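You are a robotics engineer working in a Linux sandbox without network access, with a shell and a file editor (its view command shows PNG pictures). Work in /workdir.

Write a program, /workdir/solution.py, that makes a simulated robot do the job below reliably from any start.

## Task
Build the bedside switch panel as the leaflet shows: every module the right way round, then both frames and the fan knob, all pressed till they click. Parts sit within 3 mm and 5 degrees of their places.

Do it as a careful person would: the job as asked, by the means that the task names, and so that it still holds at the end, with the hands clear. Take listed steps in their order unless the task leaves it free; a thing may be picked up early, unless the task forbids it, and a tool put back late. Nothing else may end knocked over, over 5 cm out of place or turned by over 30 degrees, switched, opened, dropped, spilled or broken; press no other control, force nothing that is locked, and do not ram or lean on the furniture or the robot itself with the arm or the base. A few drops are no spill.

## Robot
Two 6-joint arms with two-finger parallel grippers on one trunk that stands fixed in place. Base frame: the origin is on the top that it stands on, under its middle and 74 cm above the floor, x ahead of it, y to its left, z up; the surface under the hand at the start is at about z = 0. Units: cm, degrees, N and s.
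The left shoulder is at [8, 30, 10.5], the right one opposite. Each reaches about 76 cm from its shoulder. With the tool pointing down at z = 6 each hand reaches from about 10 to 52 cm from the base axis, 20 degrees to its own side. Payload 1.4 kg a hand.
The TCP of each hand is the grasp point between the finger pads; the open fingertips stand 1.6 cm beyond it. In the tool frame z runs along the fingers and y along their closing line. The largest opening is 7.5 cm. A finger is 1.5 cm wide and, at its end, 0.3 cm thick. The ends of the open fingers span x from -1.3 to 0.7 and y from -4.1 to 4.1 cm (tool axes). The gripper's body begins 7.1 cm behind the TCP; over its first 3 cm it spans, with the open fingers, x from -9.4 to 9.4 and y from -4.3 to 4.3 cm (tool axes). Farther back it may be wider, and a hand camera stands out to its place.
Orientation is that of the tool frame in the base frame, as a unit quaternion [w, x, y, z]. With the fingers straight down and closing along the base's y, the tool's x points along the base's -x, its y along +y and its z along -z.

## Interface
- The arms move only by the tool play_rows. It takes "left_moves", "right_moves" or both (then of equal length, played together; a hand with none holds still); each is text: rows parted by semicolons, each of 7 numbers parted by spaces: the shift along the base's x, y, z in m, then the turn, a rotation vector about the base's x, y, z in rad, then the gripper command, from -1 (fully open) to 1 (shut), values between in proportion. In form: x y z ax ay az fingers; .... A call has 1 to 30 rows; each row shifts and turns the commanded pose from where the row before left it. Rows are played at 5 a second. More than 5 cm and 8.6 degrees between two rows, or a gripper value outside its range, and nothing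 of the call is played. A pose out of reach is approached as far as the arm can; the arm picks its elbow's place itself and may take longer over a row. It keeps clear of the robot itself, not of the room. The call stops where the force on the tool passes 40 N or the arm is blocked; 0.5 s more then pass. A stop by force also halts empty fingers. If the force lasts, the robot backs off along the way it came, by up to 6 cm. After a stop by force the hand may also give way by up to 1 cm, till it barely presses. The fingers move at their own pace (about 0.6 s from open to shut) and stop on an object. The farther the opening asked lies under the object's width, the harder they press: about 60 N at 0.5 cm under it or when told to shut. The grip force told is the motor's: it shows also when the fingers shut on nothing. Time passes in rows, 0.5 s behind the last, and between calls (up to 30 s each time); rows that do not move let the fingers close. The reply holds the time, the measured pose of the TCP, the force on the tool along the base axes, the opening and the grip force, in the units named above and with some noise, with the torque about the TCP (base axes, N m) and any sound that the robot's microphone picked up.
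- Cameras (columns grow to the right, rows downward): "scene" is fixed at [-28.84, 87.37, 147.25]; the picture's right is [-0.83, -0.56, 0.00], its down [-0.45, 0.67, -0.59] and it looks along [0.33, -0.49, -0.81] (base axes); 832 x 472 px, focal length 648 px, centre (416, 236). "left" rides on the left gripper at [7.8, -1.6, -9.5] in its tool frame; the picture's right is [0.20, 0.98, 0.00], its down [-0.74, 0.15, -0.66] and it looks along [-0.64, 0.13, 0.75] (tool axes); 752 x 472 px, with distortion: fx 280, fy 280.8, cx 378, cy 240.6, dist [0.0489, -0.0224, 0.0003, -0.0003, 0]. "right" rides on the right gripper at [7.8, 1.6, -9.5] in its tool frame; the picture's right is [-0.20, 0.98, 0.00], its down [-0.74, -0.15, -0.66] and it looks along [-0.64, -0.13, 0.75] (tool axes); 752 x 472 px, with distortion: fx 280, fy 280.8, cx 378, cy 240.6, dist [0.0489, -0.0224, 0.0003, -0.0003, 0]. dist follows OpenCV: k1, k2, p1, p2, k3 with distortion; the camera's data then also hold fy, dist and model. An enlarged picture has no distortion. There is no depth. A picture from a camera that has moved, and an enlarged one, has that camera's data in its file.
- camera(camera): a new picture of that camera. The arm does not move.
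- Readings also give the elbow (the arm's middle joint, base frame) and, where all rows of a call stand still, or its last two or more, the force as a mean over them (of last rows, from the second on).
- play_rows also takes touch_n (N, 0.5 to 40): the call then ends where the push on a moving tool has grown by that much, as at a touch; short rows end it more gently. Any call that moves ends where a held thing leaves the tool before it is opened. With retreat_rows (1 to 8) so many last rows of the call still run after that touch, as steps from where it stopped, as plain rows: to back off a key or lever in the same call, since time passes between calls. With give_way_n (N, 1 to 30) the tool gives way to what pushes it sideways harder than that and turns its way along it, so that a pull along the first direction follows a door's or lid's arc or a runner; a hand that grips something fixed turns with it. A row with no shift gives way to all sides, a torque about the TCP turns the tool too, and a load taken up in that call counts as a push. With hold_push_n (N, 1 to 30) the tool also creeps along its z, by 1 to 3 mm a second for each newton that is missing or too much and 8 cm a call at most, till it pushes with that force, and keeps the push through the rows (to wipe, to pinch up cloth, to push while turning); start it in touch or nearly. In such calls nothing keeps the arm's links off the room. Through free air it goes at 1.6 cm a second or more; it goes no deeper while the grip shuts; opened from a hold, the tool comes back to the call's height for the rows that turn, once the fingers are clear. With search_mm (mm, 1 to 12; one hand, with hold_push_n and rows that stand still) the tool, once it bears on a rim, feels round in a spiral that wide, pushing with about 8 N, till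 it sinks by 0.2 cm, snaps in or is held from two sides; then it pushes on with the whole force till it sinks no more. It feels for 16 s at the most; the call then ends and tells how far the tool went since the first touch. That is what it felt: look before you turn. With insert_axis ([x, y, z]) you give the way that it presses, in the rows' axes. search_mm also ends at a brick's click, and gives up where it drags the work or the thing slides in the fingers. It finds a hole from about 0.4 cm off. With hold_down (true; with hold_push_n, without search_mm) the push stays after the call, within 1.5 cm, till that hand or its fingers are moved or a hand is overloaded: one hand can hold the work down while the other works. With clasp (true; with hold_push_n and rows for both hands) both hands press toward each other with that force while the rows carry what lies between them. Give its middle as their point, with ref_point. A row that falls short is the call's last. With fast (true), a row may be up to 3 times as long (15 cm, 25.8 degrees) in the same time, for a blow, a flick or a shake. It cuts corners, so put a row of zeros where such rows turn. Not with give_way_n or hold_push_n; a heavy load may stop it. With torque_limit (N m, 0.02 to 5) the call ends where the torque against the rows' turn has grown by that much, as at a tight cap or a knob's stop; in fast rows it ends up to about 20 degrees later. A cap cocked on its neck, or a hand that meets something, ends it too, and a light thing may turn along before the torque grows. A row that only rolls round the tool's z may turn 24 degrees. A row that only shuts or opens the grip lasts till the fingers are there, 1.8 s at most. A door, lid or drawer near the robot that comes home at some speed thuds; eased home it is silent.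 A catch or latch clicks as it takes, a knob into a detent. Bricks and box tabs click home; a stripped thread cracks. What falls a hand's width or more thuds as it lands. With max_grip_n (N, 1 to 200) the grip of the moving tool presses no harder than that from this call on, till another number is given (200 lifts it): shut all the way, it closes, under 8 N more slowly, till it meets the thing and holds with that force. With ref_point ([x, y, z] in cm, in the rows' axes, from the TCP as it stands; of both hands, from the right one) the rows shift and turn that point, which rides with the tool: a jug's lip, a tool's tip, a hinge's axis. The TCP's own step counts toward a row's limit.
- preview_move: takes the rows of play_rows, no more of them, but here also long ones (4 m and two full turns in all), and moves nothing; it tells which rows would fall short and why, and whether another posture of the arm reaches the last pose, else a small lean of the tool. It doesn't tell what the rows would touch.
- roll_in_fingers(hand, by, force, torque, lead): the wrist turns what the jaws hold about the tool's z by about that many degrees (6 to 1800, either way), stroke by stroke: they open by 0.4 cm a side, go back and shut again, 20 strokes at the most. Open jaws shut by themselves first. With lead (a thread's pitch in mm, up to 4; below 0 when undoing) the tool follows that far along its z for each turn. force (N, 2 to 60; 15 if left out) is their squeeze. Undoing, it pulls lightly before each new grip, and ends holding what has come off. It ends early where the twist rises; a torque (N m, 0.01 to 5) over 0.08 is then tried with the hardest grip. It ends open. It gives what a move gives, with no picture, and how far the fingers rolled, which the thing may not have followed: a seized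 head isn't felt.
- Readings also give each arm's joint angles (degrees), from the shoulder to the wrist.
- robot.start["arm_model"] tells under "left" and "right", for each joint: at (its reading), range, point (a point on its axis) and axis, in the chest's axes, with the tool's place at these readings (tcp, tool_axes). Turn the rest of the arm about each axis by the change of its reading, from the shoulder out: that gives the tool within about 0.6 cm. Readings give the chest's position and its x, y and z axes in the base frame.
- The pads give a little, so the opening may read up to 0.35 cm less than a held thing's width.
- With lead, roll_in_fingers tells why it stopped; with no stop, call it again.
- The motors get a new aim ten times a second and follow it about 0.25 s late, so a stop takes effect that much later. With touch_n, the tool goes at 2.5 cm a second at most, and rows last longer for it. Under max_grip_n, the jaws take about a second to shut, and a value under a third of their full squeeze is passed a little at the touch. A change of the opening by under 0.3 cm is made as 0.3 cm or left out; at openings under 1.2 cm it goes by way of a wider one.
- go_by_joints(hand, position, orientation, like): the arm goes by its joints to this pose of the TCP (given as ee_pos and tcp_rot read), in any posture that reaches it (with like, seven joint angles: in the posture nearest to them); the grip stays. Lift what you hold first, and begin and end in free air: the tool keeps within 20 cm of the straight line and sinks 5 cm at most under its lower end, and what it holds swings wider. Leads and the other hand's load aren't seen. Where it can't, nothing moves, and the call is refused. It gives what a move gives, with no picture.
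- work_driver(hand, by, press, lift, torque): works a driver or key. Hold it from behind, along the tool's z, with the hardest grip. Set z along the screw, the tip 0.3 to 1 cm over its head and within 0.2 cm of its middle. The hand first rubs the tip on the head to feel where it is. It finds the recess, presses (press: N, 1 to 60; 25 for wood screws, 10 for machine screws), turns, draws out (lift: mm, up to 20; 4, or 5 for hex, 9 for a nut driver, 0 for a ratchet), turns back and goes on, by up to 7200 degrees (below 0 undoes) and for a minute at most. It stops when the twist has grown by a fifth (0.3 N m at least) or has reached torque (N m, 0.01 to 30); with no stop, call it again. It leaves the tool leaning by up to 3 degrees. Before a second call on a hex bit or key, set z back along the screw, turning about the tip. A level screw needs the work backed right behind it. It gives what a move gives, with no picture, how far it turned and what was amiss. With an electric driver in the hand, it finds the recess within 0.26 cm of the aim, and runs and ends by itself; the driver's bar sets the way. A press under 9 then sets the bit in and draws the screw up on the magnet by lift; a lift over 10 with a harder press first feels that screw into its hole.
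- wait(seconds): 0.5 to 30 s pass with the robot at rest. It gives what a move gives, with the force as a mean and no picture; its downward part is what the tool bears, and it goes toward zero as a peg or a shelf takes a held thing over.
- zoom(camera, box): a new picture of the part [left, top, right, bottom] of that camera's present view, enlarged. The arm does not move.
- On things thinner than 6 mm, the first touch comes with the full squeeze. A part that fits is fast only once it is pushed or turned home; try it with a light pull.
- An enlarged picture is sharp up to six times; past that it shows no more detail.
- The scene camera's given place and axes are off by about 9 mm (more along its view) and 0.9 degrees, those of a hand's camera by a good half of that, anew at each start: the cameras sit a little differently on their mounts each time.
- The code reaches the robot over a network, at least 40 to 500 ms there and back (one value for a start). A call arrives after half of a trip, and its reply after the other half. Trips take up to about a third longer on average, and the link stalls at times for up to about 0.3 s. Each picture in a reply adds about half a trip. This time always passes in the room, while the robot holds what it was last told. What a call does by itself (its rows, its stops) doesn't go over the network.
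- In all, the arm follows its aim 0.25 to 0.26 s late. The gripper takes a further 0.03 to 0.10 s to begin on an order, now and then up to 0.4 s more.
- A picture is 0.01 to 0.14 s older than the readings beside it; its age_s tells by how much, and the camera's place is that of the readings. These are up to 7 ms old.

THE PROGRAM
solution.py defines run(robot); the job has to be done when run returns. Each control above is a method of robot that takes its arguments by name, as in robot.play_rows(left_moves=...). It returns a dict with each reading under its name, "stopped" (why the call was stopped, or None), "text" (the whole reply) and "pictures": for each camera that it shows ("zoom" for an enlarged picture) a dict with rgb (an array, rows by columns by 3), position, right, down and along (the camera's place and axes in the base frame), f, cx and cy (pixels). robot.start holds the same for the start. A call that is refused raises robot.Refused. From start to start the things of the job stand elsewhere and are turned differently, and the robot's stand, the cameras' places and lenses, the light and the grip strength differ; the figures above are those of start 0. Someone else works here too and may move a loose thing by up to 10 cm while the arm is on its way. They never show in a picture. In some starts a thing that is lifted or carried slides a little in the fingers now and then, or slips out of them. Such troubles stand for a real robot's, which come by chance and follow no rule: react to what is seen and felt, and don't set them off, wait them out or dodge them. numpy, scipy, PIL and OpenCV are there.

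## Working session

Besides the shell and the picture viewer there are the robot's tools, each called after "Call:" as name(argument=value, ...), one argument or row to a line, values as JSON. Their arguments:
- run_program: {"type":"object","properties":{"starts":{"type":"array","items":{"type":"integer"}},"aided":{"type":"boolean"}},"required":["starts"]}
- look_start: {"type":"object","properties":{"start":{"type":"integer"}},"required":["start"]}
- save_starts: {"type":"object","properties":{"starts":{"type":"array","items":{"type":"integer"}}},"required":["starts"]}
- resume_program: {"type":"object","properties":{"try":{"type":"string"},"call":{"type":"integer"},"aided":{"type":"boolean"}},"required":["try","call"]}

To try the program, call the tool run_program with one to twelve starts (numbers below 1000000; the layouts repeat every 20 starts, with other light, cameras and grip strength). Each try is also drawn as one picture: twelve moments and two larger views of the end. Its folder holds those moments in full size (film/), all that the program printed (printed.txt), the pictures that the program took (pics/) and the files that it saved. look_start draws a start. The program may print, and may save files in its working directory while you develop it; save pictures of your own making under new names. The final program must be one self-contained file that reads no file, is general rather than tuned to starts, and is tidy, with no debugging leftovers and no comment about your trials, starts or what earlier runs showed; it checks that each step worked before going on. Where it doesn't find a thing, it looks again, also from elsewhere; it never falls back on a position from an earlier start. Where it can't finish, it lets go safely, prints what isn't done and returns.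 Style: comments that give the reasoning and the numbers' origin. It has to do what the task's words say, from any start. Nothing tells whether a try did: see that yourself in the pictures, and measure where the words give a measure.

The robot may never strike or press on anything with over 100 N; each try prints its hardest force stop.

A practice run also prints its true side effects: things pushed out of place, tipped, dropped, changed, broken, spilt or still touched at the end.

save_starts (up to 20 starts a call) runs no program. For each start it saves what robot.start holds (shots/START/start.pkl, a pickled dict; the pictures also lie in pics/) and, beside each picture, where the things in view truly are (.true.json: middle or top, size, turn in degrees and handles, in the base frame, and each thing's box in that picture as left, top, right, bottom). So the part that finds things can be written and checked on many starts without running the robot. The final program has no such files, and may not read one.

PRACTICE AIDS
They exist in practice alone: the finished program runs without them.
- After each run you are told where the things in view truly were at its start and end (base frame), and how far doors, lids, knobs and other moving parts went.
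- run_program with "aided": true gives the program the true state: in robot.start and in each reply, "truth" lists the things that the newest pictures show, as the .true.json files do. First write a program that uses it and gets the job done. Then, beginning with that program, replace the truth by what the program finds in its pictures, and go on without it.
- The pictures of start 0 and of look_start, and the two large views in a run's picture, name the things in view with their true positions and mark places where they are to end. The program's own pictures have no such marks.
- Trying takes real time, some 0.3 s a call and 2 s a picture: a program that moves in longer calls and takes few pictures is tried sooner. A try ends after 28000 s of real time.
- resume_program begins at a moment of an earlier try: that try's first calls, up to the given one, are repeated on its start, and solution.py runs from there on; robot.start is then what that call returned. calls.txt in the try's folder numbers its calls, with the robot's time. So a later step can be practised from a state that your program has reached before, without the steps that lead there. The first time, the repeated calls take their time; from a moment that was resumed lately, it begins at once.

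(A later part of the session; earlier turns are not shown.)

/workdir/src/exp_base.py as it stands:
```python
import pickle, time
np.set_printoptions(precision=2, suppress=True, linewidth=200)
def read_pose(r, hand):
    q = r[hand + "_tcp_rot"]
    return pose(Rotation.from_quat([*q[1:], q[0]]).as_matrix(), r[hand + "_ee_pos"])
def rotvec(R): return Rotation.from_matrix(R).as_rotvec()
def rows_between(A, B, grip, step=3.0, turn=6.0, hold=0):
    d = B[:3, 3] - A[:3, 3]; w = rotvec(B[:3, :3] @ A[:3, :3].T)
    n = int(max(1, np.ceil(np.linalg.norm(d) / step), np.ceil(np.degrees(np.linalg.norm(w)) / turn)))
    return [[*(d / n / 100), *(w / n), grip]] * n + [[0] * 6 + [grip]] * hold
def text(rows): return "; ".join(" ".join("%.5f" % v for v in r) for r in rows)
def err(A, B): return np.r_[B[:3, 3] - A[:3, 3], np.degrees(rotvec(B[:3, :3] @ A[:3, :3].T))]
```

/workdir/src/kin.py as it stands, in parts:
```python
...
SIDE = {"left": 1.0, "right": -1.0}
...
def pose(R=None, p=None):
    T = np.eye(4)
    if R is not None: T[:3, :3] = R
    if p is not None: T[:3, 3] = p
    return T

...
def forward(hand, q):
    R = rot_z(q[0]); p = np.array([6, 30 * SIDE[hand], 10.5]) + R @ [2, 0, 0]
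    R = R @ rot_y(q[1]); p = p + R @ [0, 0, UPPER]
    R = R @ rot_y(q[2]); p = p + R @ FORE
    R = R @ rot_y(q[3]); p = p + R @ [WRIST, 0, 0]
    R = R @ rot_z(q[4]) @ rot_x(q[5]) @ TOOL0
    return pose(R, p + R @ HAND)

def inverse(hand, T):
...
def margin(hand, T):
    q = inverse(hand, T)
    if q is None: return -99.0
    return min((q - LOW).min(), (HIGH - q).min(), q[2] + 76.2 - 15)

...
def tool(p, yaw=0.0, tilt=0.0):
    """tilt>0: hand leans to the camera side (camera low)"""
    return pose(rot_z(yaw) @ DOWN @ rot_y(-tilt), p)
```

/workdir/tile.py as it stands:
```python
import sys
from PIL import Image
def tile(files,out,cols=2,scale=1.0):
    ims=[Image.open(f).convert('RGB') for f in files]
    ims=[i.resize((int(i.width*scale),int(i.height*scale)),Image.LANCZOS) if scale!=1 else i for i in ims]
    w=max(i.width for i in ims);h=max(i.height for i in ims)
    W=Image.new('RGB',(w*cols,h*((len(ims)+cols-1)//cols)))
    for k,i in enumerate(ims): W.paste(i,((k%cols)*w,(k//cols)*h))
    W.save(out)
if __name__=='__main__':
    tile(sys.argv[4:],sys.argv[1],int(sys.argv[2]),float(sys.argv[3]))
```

```bash
cd /workdir; d=$(ls -d runs/*|tail -1); cat $d/printed.txt; ls $d/pics | head
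```

```text
t 1.6 real 2.4 [] [ 0.41  0.15 -0.1  -0.34 -0.23 -0.23] [1.4, 0.0, 1.7] None
time: 1.6
left_ee_pos: [30.41, 25.15, 15.9]
left_tcp_rot: [0.002, 0.002, 1.0, -0.003]
left_wrist_force: [1.4, 0.0, 1.7]
left_moment: [-0.05, 0.01, -0.04]
left_grip_width: 7.51
left_grip_force: 0.1
left_joint angles: [9.5, 4.6, 0.0, 92.1, 83.1, 89.8, 9.3]
left_elbow: [9.99, 29.3, 36.79]
right_ee_pos: [39.99, -29.63, 12.05]
right_tcp_rot: [-0.005, 0.001, 1.0, 0.003]
right_wrist_force: [0.3, -0.8, -0.3]
right_moment: [0.01, 0.01, 0.01]
right_grip_width: 7.51
right_grip_force: 0.1
right_joint angles: [0.4, 25.8, 0.0, 74.0, 80.8, 89.7, 0.5]
right_elbow: [19.5, -29.9, 34.32]
left joints allow a turn about the tool's z of: [130.0, -110.0]
chest position: [0.0, -0.0, 10.51]
chest axes: [[1.0, 0.0, 0.0], [0.0, 1.0, 0.0], [0.0, 0.0, 1.0]]
dict_keys(['stopped', 'text', 'time', 'left_ee_pos', 'left_tcp_rot', 'left_wrist_force', 'left_moment', 'left_grip_width', 'left_grip_force', 'left_joint angles', 'left_elbow', 'right_ee_pos', 'right_tcp_rot', 'right_wrist_force', 'right_moment', 'right_grip_width', 'right_grip_force', 'right_joint angles', 'right_elbow', "left joints allow a turn about the tool's z of", 'chest position', 'chest axes', 'pictures'])
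t 4.5 real 4.0 [] [-0.21  0.09  0.14  0.08 -0.26  0.55] [-2.7, 1.2, -0.6] None
t 6.4 real 2.8 [] [-0.06 -0.08  0.2   0.14 -0.39  0.13] [-2.1, 1.8, -1.5] None
t 7.2 real 2.0 [] [-0.01 -0.03  0.21  0.06 -0.29  0.28] [-0.2, 0.9, -0.2] None
t 7.9 real 1.1 [] [-0.01 -0.03  0.21  0.06 -0.29  0.28] [-0.4, -0.2, 0.2] None
t 8.7 real 1.2 [] [-0.01 -0.03  0.21  0.06 -0.29  0.28] [0.4, 1.0, 0.6] None
[0.2, 0, 0] t 9.5 real 1.3 [] [-0.15  0.03  0.05  0.14 -0.21  0.27] [0.0, 0.0, 0.1] None
[0.2, 0, 0] t 10.3 real 1.3 [] [-0.13 -0.03  0.08  0.05 -0.3   0.2 ] [-0.7, 0.2, -1.2] None
[0.2, 0, 0] t 11.1 real 1.0 [] [-0.08 -0.03  0.14 -0.03 -0.38  0.21] [-1.2, 0.9, 0.0] None
[0.2, 0, 0] t 11.9 real 1.1 [] [-0.1  -0.02  0.15  0.13 -0.38  0.21] [-1.5, -0.5, -0.3] None
[0.2, 0, 0] t 12.7 real 1.9 [] [-0.18 -0.07  0.04  0.13 -0.38  0.21] [-1.4, 1.5, -1.2] None
[-0.2, 0, 0] t 13.5 real 1.3 [] [-0.03 -0.03  0.06 -0.03 -0.06  0.17] [-0.6, 1.7, -0.9] None
[-0.2, 0, 0] t 14.3 real 1.2 [] [ 0.09 -0.06  0.06  0.13 -0.08  0.01] [1.2, -1.0, 0.0] None
[-0.2, 0, 0] t 15.1 real 1.2 [] [ 0.11  0.   -0.1   0.29  0.24 -0.03] [0.8, 0.5, 0.2] None
[-0.2, 0, 0] t 15.8 real 1.2 [] [ 0.08  0.08 -0.05  0.29  0.24 -0.03] [2.0, -0.2, -0.3] None
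[-0.2, 0, 0] t 16.6 real 1.1 [] [ 0.05  0.12 -0.1   0.38  0.31 -0.12] [-0.1, 0.6, -0.4] None
[-0.2, 0, 0] t 17.4 real 1.0 [] [ 0.1   0.16 -0.12  0.38  0.31 -0.12] [0.7, 0.0, 0.2] None
[0, 0.2, 0] t 18.2 real 1.9 [] [-0.01  0.08 -0.16  0.38  0.33  0.04] [1.2, -1.2, -0.3] None
[0, 0.2, 0] t 19.0 real 1.2 [] [-0.08  0.13 -0.22  0.54  0.33  0.04] [1.2, -0.9, 0.3] None
[0, 0.2, 0] t 19.8 real 1.1 [] [-0.09  0.06 -0.18  0.54  0.49  0.02] [-0.9, 1.7, -0.8] None
[0, 0.2, 0] t 20.6 real 1.1 [] [-0.01  0.03 -0.23  0.46  0.27  0.21] [0.5, -1.8, 1.5] None
[0, -0.2, 0] t 21.4 real 1.2 [] [-0.02  0.2  -0.21  0.37  0.34  0.12] [1.6, -2.0, 0.6] None
[0, -0.2, 0] t 22.1 real 1.2 [] [-0.02  0.2  -0.07  0.14  0.09  0.07] [-0.3, 0.6, 0.9] None
[0, -0.2, 0] t 22.9 real 1.2 [] [-0.01  0.24 -0.09  0.21  0.16 -0.02] [-1.5, 0.7, -0.7] None
[0, -0.2, 0] t 23.7 real 1.8 [] [-0.09  0.26 -0.06  0.21  0.16 -0.02] [-1.6, -0.4, 0.2] None
[0, -0.2, 0] t 24.5 real 1.0 [] [ 0.04  0.07  0.1  -0.03 -0.1  -0.15] [-0.4, 0.9, -0.5] None
[0, -0.2, 0] t 25.3 real 1.0 [] [ 0.11  0.14  0.03 -0.03 -0.1  -0.15] [-1.5, 1.4, -0.3] None
[0, 0, 0.2] t 26.1 real 1.1 [] [ 0.12  0.01  0.06 -0.19 -0.08  0.01] [-0.1, 0.3, -0.2] None
[0, 0, 0.2] t 26.9 real 1.1 [] [ 0.1  -0.07  0.01 -0.21 -0.09 -0.07] [1.8, -0.6, 0.7] None
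[0, 0, 0.2] t 27.7 real 1.0 [] [ 0.03  0.   -0.09 -0.03  0.08 -0.01] [-1.9, 1.5, -1.9] None
[0, 0, 0.2] t 28.4 real 1.0 [] [ 0.11  0.05 -0.02 -0.11 -0.   -0.  ] [-0.2, 0.8, -0.5] None
[0, 0, 0.2] t 29.3 real 1.9 [] [ 0.01  0.   -0.14  0.13  0.08 -0.01] [-1.6, 1.9, -0.8] None
[0, 0, 0.2] t 30.1 real 1.2 [] [ 0.    0.08 -0.14  0.05  0.16 -0.02] [-0.7, 0.4, -0.1] None
[0, 0, -0.2] t 30.9 real 1.2 [] [-0.01  0.05  0.03  0.05  0.16 -0.02] [0.6, 1.0, -0.5] None
[0, 0, -0.2] t 31.7 real 1.0 [] [ 0.07  0.05  0.14 -0.02  0.09  0.07] [0.9, -1.4, 0.1] None
[0, 0, -0.2] t 32.5 real 1.1 [] [ 0.08  0.14  0.09 -0.03  0.1   0.15] [1.4, -0.7, 0.8] None
[0, 0, -0.2] t 33.3 real 1.2 [] [ 0.09  0.12  0.13 -0.02  0.09  0.07] [-0.7, 0.0, 1.4] None
[0, 0, -0.2] t 34.1 real 1.1 [] [ 0.09  0.02  0.25 -0.11  0.02  0.16] [0.7, 0.1, 0.7] None
[0, 0, -0.2] t 34.9 real 1.8 [] [-0.01  0.02  0.1  -0.03  0.08 -0.01] [-0.2, 0.7, 0.0] None
[0, 0, -0.2] t 35.6 real 1.1 [] [-0.02  0.    0.19  0.05  0.   -0.  ] [1.9, -1.9, 0.2] None
[0, 0, -0.2] t 36.4 real 1.1 [] [-0.07 -0.01  0.17 -0.03  0.08 -0.01] [0.2, 0.3, -0.1] None
[-0.07  0.    0.16 -0.03  0.08 -0.01]
000_left.json
000_left.png
000_right.json
000_right.png
000_scene.json
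000_scene.png
```

```bash
cd /workdir; cat >> src/exp_base.py <<'E'
class Rig:
    def __init__(s, robot):
        s.robot = robot; s.r = robot.start; s.cmd = {h: read_pose(s.r, h) for h in SIDE}; s.grip = {h: -1 for h in SIDE}; s.log = []
    def go(s, h, T, grip=None, step=3.0, hold=0, quiet=False, **k):
        if grip is not None: s.grip[h] = grip
        rows = rows_between(s.cmd[h], T, s.grip[h], step, hold=hold)
        for i in range(0, len(rows), 30):
            s.r = s.robot.play_rows(**{h + '_moves': text(rows[i:i+30])}, **k)
        s.cmd[h] = T
        if not quiet: print(h, 't', s.r['time'], 'm%.0f' % margin(h, T), err(T, read_pose(s.r, h)), s.r[h + '_wrist_force'], s.r[h+'_grip_width'], s.r['stopped'], [l for l in s.r['text'].split('\n') if not l.startswith(('left', 'right', 'chest', 'time'))])
        return s.r
    def shot(s, cam, box=None, tag=''):
        r = s.robot.camera(camera=cam) if box is None else s.robot.zoom(camera=cam, box=box)
        p = r['pictures'][cam if box is None else 'zoom']
        s.log.append(dict(tag=tag, cam=cam, pic=p, read={k: v for k, v in s.r.items() if k != 'pictures'}, truth=r.get('truth'), keys=list(r)))
        return p
    def save(s): pickle.dump(s.log, open('log.pkl', 'wb'))
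E
cat > src/e1.py <<'E'
def run(robot):
    g = Rig(robot)
    h = 'left'
    g.go(h, tool([33, 10, 14], -60, 0)); 
    for T in (tool([33, 4, 12], -94, 10), tool([30, 0, 9], -94, 15), tool([30, 0, 14], -45, 10), tool([28, 2, 12], 0, 10), tool([30, 2, 18], -135, -20)):
        g.go(h, T); g.shot(h, tag='panel'); g.shot(h, [226, 20, 530, 260], 'panel')
    for T in (tool([30, 17, 10], -90, 0), tool([29, 17, 7], 0, 0), tool([28, 25, 8], 0, 0), tool([36, 25, 8], 0, 0), tool([44, 25, 8], 0, 5), tool([28, 30, 8], 80, 0)):
        g.go(h, T); g.shot(h, tag='board'); g.shot(h, [226, 60, 530, 300], 'board')
    g.go(h, tool([30, 25, 14], 0, 0))
    h = 'right'
    for T in (tool([28, -18, 8], 0, 0), tool([36, -27, 9], 0, 0), tool([28, -28, 8], -30, 0)):
        g.go(h, T); g.shot(h, tag='board'); g.shot(h, [226, 60, 530, 300], 'board')
    for gr in (-0.5, 0, 0.5, 1):
        g.go(h, tool([16, -12, 10], 0, 0), grip=gr, hold=4); g.shot(h, [226, 130, 530, 370], 'fingers')
    g.save()
E
cat src/kin.py src/exp_base.py src/e1.py > solution.py
```

```text
(no output)
```

Call:
run_program(
  starts=[4],
  aided=true,
)

```text
start 4: the program ran to its end; ended at 45 s after 52 calls; force stops 0; side effects: none; picture: runs/006_start4/film.png
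truly, at the start (base frame, cm): switch panel middle [33.8, -2.2, 2.1], turned -94.0 degrees; lamp switch middle [33.7, 31.7, 2.5], turned -89.0 degrees; fan regulator middle [33.9, -27.5, 3.0], turned -90.0 degrees; privacy switch middle [25.8, 24.6, 2.5], turned -89.0 degrees; lamp switch middle [27.1, 16.7, 1.8], turned -156.0 degrees; charger module middle [25.7, 31.6, 2.5], turned -89.0 degrees; service switch middle [28.3, -29.7, 1.8], turned 71.0 degrees; blank module middle [33.9, 17.2, 2.5], turned -89.0 degrees; lamp switch middle [29.9, -18.9, 1.8], turned 178.0 degrees; socket module middle [33.8, 24.4, 2.5], turned -89.0 degrees; cover frame middle [43.3, 24.8, 2.1], turned -89.0 degrees; cover frame middle [43.4, -25.5, 2.1], turned -90.0 degrees; fan knob middle [25.9, -18.5, 1.7], turned -90.0 degrees; parts board middle [34.8, 24.7, 0.8], turned -89.0 degrees; parts board middle [34.9, -25.5, 0.8], turned -90.0 degrees; leaflet middle [60.9, 7.6, 13.3], turned -95.0 degrees
truly, at the end (base frame, cm): switch panel middle [33.8, -2.2, 2.1], turned -94.0 degrees; lamp switch middle [24.2, -36.1, 1.8], turned -80.0 degrees; lamp switch middle [34.2, 35.1, 2.5], turned -79.0 degrees; fan regulator middle [33.9, -27.5, 3.0], turned -90.0 degrees; privacy switch middle [39.3, 27.1, 2.5], turned -159.0 degrees; lamp switch middle [27.4, 16.6, 1.8], turned -155.0 degrees; charger module middle [25.7, 31.7, 2.5], turned -89.0 degrees; service switch middle [28.3, -29.7, 1.8], turned 71.0 degrees; blank module middle [41.7, 29.8, 2.5], turned 91.0 degrees; lamp switch middle [29.9, -18.9, 1.8], turned 178.0 degrees; socket module middle [39.1, 33.6, 2.5], turned -52.0 degrees; cover frame middle [47.9, 24.5, 1.6], turned -113.0 degrees; cover frame middle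 [43.4, -25.5, 2.1], turned -90.0 degrees; fan knob middle [25.9, -18.5, 1.7], turned -90.0 degrees; parts board middle [34.8, 24.8, 0.8], turned -89.0 degrees; parts board middle [34.9, -25.5, 0.8], turned -90.0 degrees
left t 2.9 m4 [ 0.18  0.   -0.08 -0.33 -0.34  0.41] [-0.8, 1.4, 0.5] 7.51 None []
left t 4.7 m15 [ 0.01  0.07  0.05  0.26 -0.01  0.26] [2.0, -3.2, 1.8] 7.51 None []
left t 5.9 m26 [ 0.15  0.16 -0.05  0.53 -0.07 -0.08] [1.0, -1.7, 0.8] 7.51 None []
left t 8.6 m12 [-0.03 -0.06  0.08 -0.49  0.13 -0.39] [0.5, -0.4, 0.8] 7.51 None []
left t 11.0 m16 [-0.1   0.04 -0.17  0.38  0.48 -0.43] [-1.0, 3.0, -1.5] 7.51 None []
left t 13.6 m-9 [ -1.25   0.18  -3.93 -22.76  -9.    83.07] [-1.3, 2.9, -1.7] 7.51 None []
left t 16.3 m18 [-1.36  0.47 -3.89 -9.01  7.22 85.25] [1.7, -0.4, 0.6] 7.51 None []
left t 20.1 m25 [ -0.55  -0.77  -2.98 -10.72  -9.21  84.88] [0.7, -1.4, 2.5] 7.51 None []
left t 21.6 m23 [-1.    0.11 -3.68 -8.32 -9.45 84.81] [-1.7, -1.4, 1.1] 7.51 None []
left t 23.0 m20 [-1.65 -0.09 -3.92 -7.94 -8.57 84.85] [-3.0, -0.1, 0.8] 7.51 None []
left t 24.5 m19 [ -1.75  -0.12  -3.71 -14.16  -8.34  84.42] [-0.4, 0.4, 0.7] 7.51 None []
left t 26.5 m22 [  9.13  -2.72  -3.4    2.31 -15.3   36.51] [2.0, -0.9, 1.0] 7.51 None []
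left t 30.1 m9 [  8.49  -2.58  -3.9  -12.74  -6.08  37.05] [-1.8, -1.0, -1.7] 7.51 None []
right t 31.9 m23 [ 0.06 -0.12  0.01  0.23  0.46 -0.11] [3.2, 1.6, 0.5] 7.51 None []
right t 33.8 m18 [ 0.18 -0.04 -0.17  0.23 -0.57 -0.11] [-2.1, -1.4, -0.1] 7.51 None []
right t 35.6 m23 [-0.1  -0.15 -0.29 -0.1   0.5   0.34] [2.1, -0.7, 0.5] 7.51 None []
right t 38.6 m18 [ 0.03 -0.08 -0.24  0.23  0.   -0.11] [0.6, -0.1, -0.6] 5.59 None []
right t 40.6 m18 [ 0.   -0.06 -0.24  0.23  0.   -0.11] [0.7, 1.0, 0.4] 3.81 None []
right t 42.5 m18 [ 0.01 -0.06 -0.24  0.23  0.   -0.11] [-0.1, 0.4, -0.2] 1.89 None []
right t 44.4 m18 [ 0.01 -0.06 -0.23  0.23  0.   -0.11] [0.3, -0.6, 0.2] 0.0 None []
```

```bash
cd /workdir; d=$(ls -d runs/*|tail -1); ls $d; f=($(ls $d/pics/0*.png | tail -n +4)); python3 tile.py tmp/a.png 2 1 ${f[@]:0:10}; python3 tile.py tmp/b.png 2 1 ${f[@]:10:12}; python3 -c "
import pickle;L=pickle.load(open('$d/log.pkl','rb'));print(L[0]['keys'],L[1]['keys'],L[1]['truth'][:2] if isinstance(L[1]['truth'],list) else L[1]['truth'])"
```

```text
calls.txt
film
film.png
log.pkl
pics
printed.txt
solution.py
['stopped', 'text', 'taken', 'truth', 'pictures'] ['stopped', 'text', '2.01 times; it has an f, cx and cy of its own', 'truth', 'pictures'] [{'name': 'switch panel', 'centre': [33.8, -2.2, 2.1], 'size': [20.0, 19.0, 4.2], 'yaw': -94.0, 'tilt': 0, 'foot_top_z': [0.0, 4.2]}, {'name': 'lamp switch', 'centre': [24.2, -36.1, 1.8], 'size': [2.2, 4.5, 3.3], 'yaw': -80.0, 'tilt': 84, 'foot_top_z': [0.6, 3.0]}]
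```

View /workdir/tmp/a.png

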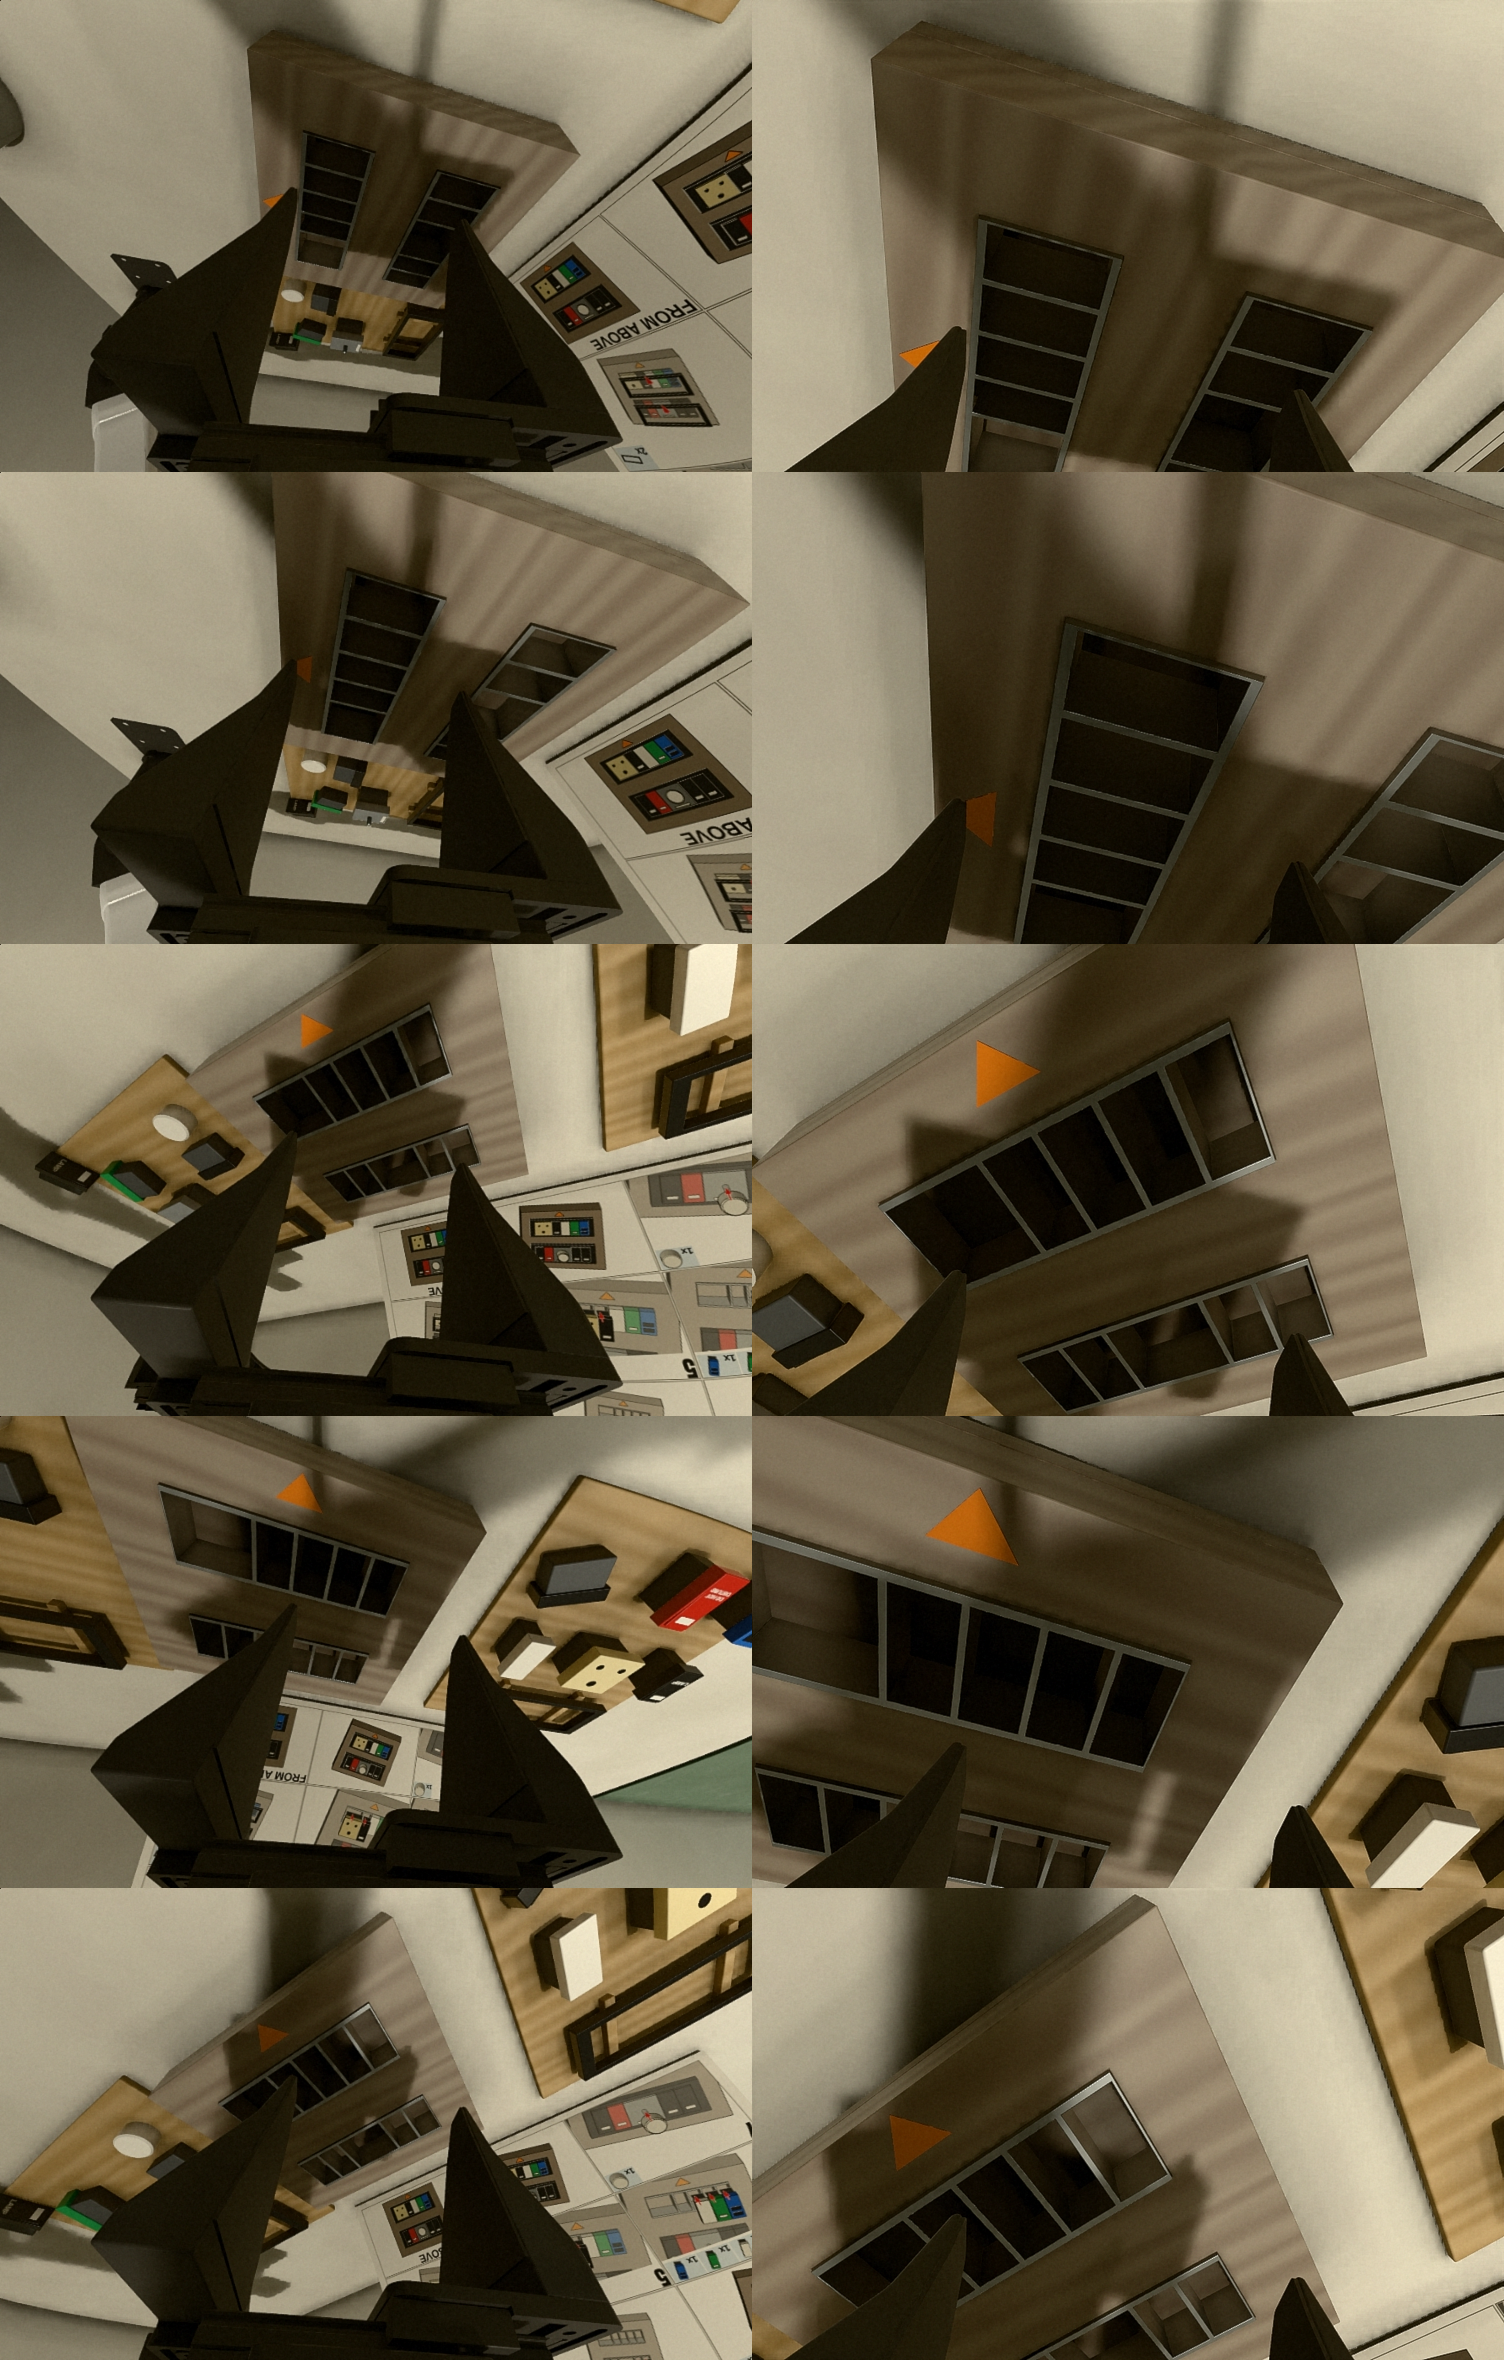

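```bash
cd /workdir
d=$(ls -d runs/*|tail -1); f=($(ls $d/pics/0*.png | tail -n +4)); python3 tile.py tmp/b.png 2 1 ${f[@]:22:10}
```

```text
(no output)
```

View /workdir/tmp/b.png

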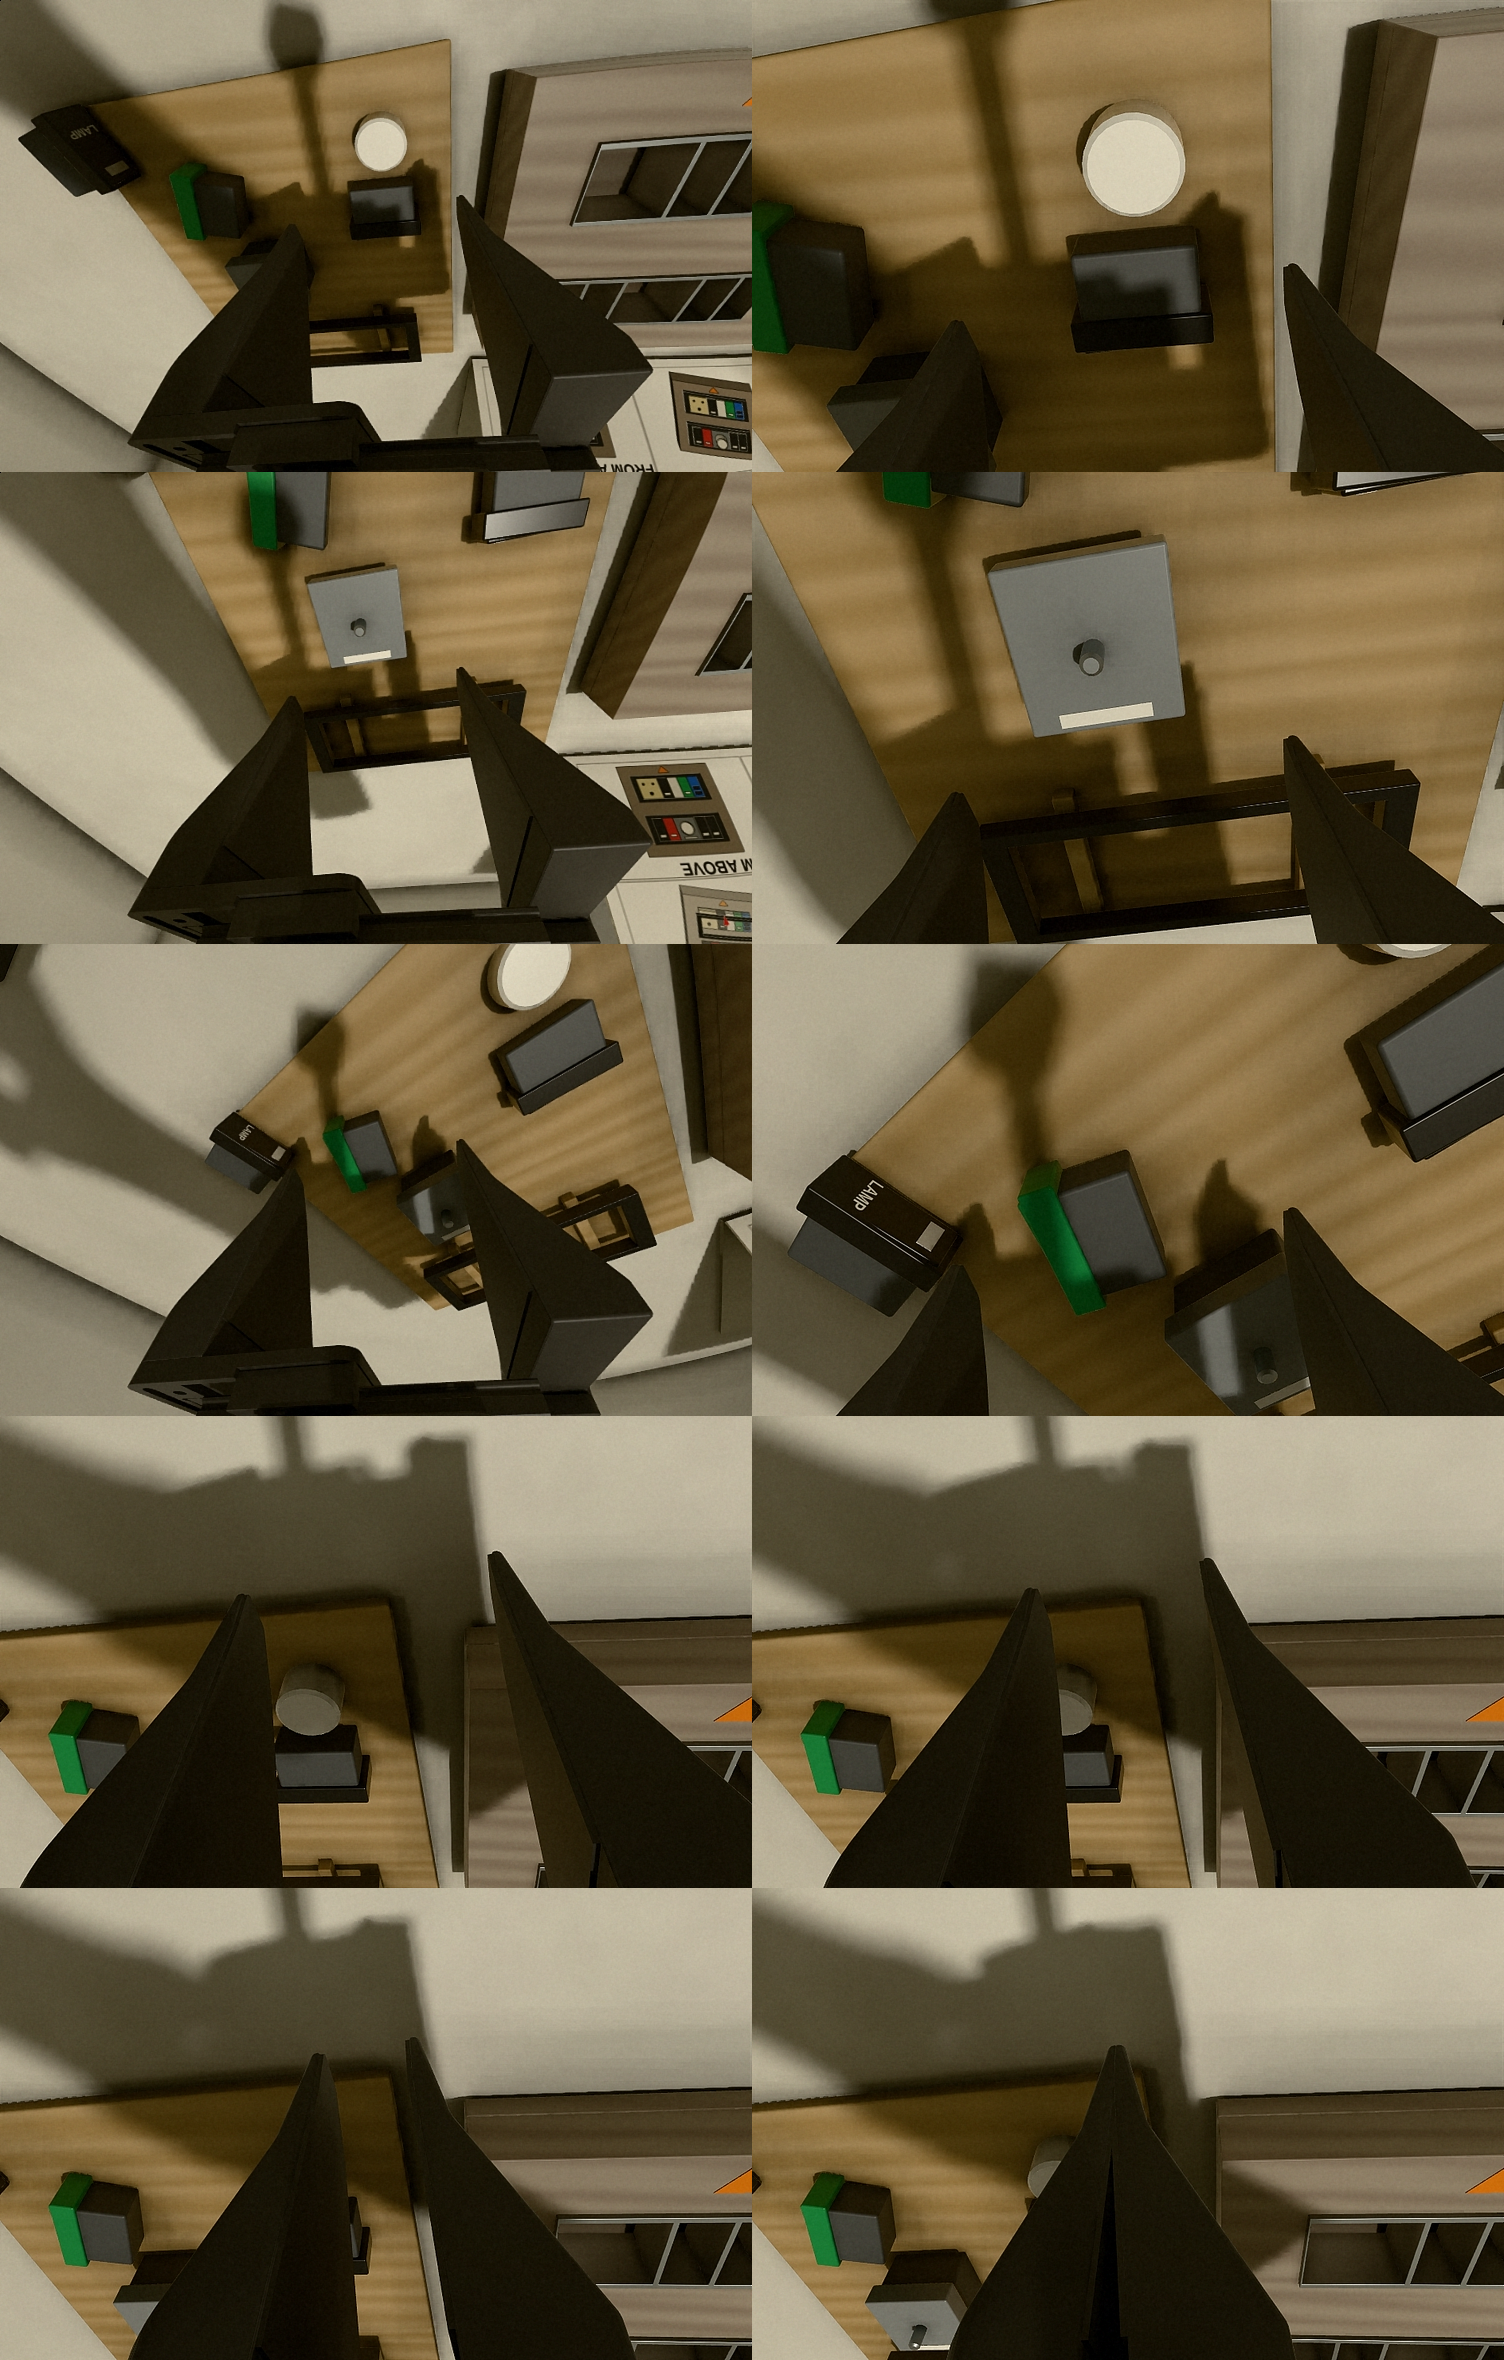

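```bash
cd /workdir; cat > src/exp_base.py <<'E'
import pickle, time
np.set_printoptions(precision=2, suppress=True, linewidth=200)
def read_pose(r, hand):
    q = r[hand + "_tcp_rot"]
    return pose(Rotation.from_quat([*q[1:], q[0]]).as_matrix(), r[hand + "_ee_pos"])
def rotvec(R): return Rotation.from_matrix(R).as_rotvec()
def row(A, B, grip): return [*((B[:3, 3] - A[:3, 3]) / 100), *rotvec(B[:3, :3] @ A[:3, :3].T), grip]
def rows_between(A, B, grip, step=3.0, turn=6.0, hold=0):
    d = B[:3, 3] - A[:3, 3]; w = rotvec(B[:3, :3] @ A[:3, :3].T)
    n = int(max(1, np.ceil(np.linalg.norm(d) / step), np.ceil(np.degrees(np.linalg.norm(w)) / turn)))
    return [[*(d / n / 100), *(w / n), grip]] * n + [[0] * 6 + [grip]] * hold
def rows_joint(h, A, B, grip, step=4.0, turn=8.0):
    a, b = inverse(h, A), inverse(h, B)
    for n in range(1, 100):
        P = [A] + [forward(h, a + (b - a) * k / n) for k in range(1, n)] + [B]
        R = [row(P[i], P[i + 1], grip) for i in range(n)]
        if max(np.linalg.norm(r[:3]) for r in R) < step / 100 and max(np.linalg.norm(r[3:6]) for r in R) < np.radians(turn): return R
def text(rows): return "; ".join(" ".join("%.5f" % v for v in r) for r in rows)
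def err(A, B): return np.r_[B[:3, 3] - A[:3, 3], np.degrees(rotvec(B[:3, :3] @ A[:3, :3].T))]
STD = ('ee_pos','tcp_rot','wrist_force','moment','grip_width','grip_force','joint angles','elbow','joints allow','chest','time:')
class Rig:
    def __init__(s, robot):
        s.robot = robot; s.r = robot.start; s.cmd = {h: read_pose(s.r, h) for h in SIDE}; s.grip = {h: -1 for h in SIDE}; s.log = []
    def say(s, h, T):
        print(h, 't', s.r['time'], 'm%.0f' % margin(h, T), err(T, read_pose(s.r, h)), s.r[h + '_wrist_force'], s.r[h+'_grip_width'], s.r['stopped'], [l for l in s.r['text'].split('\n') if not any(k in l for k in STD)])
    def go(s, h, T, grip=None, step=3.0, hold=0, quiet=False, joint=False, **k):
        if margin(h, T) < 1: print('SKIP', margin(h, T)); return None
        if grip is not None: s.grip[h] = grip
        rows = rows_joint(h, s.cmd[h], T, s.grip[h]) if joint else rows_between(s.cmd[h], T, s.grip[h], step, hold=hold)
        for i in range(0, len(rows), 30):
            s.r = s.robot.play_rows(**{h + '_moves': text(rows[i:i+30])}, **k)
        s.cmd[h] = T
        if not quiet: s.say(h, T)
        if s.r['stopped'] or np.linalg.norm(err(T, read_pose(s.r, h))[:3]) > 1.5: s.cmd[h] = read_pose(s.r, h)
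        return s.r
    def shot(s, cam, box=None, tag=''):
        r = s.robot.camera(camera=cam) if box is None else s.robot.zoom(camera=cam, box=box)
        p = r['pictures'][cam if box is None else 'zoom']
        s.log.append(dict(tag=tag, cam=cam, pic=p, read={k: v for k, v in s.r.items() if k != 'pictures'}, truth=r.get('truth')))
        s.truth = r.get('truth')
        return p
    def save(s): pickle.dump(s.log, open('log.pkl', 'wb'))
E
cat > src/e1.py <<'E'
def zoom_at(g, cam, p0, P, half):
    d = np.array(P) - p0['position']
    u = d @ p0['right'] / (d @ p0['along']) * p0['f'] + p0['cx']; v = d @ p0['down'] / (d @ p0['along']) * p0['f'] + p0['cy']
    s = half * p0['f'] / (d @ p0['along'])
    g.shot(cam, [int(u - s * 1.5), int(v - s), int(u + s * 1.5), int(v + s)])
def run(robot):
    g = Rig(robot)
    print(robot.preview_move(left_moves='0 0 0.01 0 0 0 -1')['text'])
    print(robot.preview_move(left_moves='0.3 0 0.01 0 0 0 -1')['text'])
    p0 = robot.start['pictures']['scene']
    # the scene camera's horizontal viewing direction
    d = np.array([25, 30, 0]) - p0['position']; az = np.degrees(np.arctan2(d[1], d[0])); el = np.degrees(np.arctan2(-d[2]-14, np.hypot(d[0], d[1]))); print(az, el)
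    for yaw, gr in ((0, -1), (-90, -1), (45, -1), (90, 0), (45, 1), (-45, 0), (-100, 1)):
        g.go('left', tool([28, 48, 10], yaw + 40, 0), grip=gr, joint=True)
        zoom_at(g, 'scene', p0, [28, 48, 16], 11)
    g.save()
E
cat src/kin.py src/exp_base.py src/e1.py > solution.py
```

```text
(no output)
```

Call:
run_program(
  starts=[16],
)

```text
start 16: the program crashed; ended at 2 s after 4 calls; force stops 0; side effects: none; picture: runs/007_start16/film.png
truly, at the start (base frame, cm): switch panel middle [33.9, 4.9, 2.1], turned -94.0 degrees; lamp switch middle [25.6, -28.9, 2.5], turned -98.0 degrees; lamp switch middle [33.9, 35.5, 2.5], turned -90.0 degrees; fan regulator middle [34.0, -26.1, 3.0], turned -112.0 degrees; privacy switch middle [25.9, 28.5, 2.5], turned -90.0 degrees; lamp switch middle [25.9, 21.5, 2.5], turned -90.0 degrees; charger module middle [28.3, 35.9, 1.8], turned 173.0 degrees; service switch middle [27.8, -24.5, 1.8], turned 66.0 degrees; blank module middle [33.9, 21.0, 2.5], turned -90.0 degrees; lamp switch middle [35.4, -16.1, 2.5], turned -98.0 degrees; socket module middle [33.9, 28.2, 2.5], turned -90.0 degrees; cover frame middle [43.4, 28.5, 2.1], turned -90.0 degrees; cover frame middle [43.9, -24.3, 2.1], turned -98.0 degrees; fan knob middle [21.6, -9.1, 0.9], turned 64.0 degrees; parts board middle [34.9, 28.5, 0.8], turned -90.0 degrees; parts board middle [35.5, -23.2, 0.8], turned -98.0 degrees
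truly, at the end (base frame, cm): switch panel middle [33.9, 4.9, 2.1], turned -94.0 degrees; lamp switch middle [25.6, -28.9, 2.5], turned -98.0 degrees; lamp switch middle [33.9, 35.5, 2.5], turned -90.0 degrees; fan regulator middle [34.0, -26.1, 3.0], turned -112.0 degrees; privacy switch middle [25.9, 28.5, 2.5], turned -90.0 degrees; lamp switch middle [25.9, 21.5, 2.5], turned -90.0 degrees; charger module middle [28.3, 35.9, 1.8], turned 173.0 degrees; service switch middle [27.8, -24.5, 1.8], turned 66.0 degrees; blank module middle [33.9, 21.0, 2.5], turned -90.0 degrees; lamp switch middle [35.4, -16.1, 2.5], turned -98.0 degrees; socket module middle [33.9, 28.2, 2.5], turned -90.0 degrees; cover frame middle [43.4, 28.5, 2.1], turned -90.0 degrees; cover frame middle [43.9, -24.3, 2.1], turned -98.0 degrees; fan knob middle [21.6, -9.1, 0.9], turned 64.0 degrees; parts board middle [35.5, -23.2, 0.8], turned -98.0 degrees; parts board middle [34.9, 28.5, 0.8], turned -90.0 degrees
every row is in reach
left hand would fall short: row 1 (row 1: joint 4 at its end (1 is at the shoulder); short by 23.7 cm and 0.0 degrees; no clear posture reaches the last pose from here)
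-36.78460102401592 23.739982722945637
left t 2.1 m17 [ 0.02 -0.14 -0.03 -0.05  0.47 -0.48] [-0.1, 0.0, -0.2] 7.49 None []
Traceback (most recent call last):
  File "solution.py", line 130, in run
    zoom_at(g, 'scene', p0, [28, 48, 16], 11)
    ~~~~~~~^^^^^^^^^^^^^^^^^^^^^^^^^^^^^^^^^^
  File "solution.py", line 120, in zoom_at
    g.shot(cam, [int(u - s * 1.5), int(v - s), int(u + s * 1.5), int(v + s)])
    ~~~~~~^^^^^^^^^^^^^^^^^^^^^^^^^^^^^^^^^^^^^^^^^^^^^^^^^^^^^^^^^^^^^^^^^^^
  File "solution.py", line 110, in shot
    r = s.robot.camera(camera=cam) if box is None else s.robot.zoom(camera=cam, box=box)
                                                       ~~~~~~~~~~~~^^^^^^^^^^^^^^^^^^^^^
Refused: -94 is not a number from 0 to 832
```

```bash
cd /workdir; d=$(ls -d runs/*|tail -1); head -12 $d/printed.txt; f=($(ls $d/pics/0*.png | tail -n +4)); python3 tile.py tmp/a.png 2 1 ${f[@]:0:10}
```

```text
every row is in reach
left hand would fall short: row 1 (row 1: joint 4 at its end (1 is at the shoulder); short by 23.7 cm and 0.0 degrees; no clear posture reaches the last pose from here)
-36.78460102401592 23.739982722945637
left t 2.1 m17 [ 0.02 -0.14 -0.03 -0.05  0.47 -0.48] [-0.1, 0.0, -0.2] 7.49 None []
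Traceback (most recent call last):
  File "solution.py", line 130, in run
    zoom_at(g, 'scene', p0, [28, 48, 16], 11)
  File "/workdir/tile.py", line 11, in <module>
    tile(sys.argv[4:],sys.argv[1],int(sys.argv[2]),float(sys.argv[3]))
    ~~~~^^^^^^^^^^^^^^^^^^^^^^^^^^^^^^^^^^^^^^^^^^^^^^^^^^^^^^^^^^^^^^
  File "/workdir/tile.py", line 6, in tile
    w=max(i.width for i in ims);h=max(i.height for i in ims)
ValueError: max() iterable argument is empty
```

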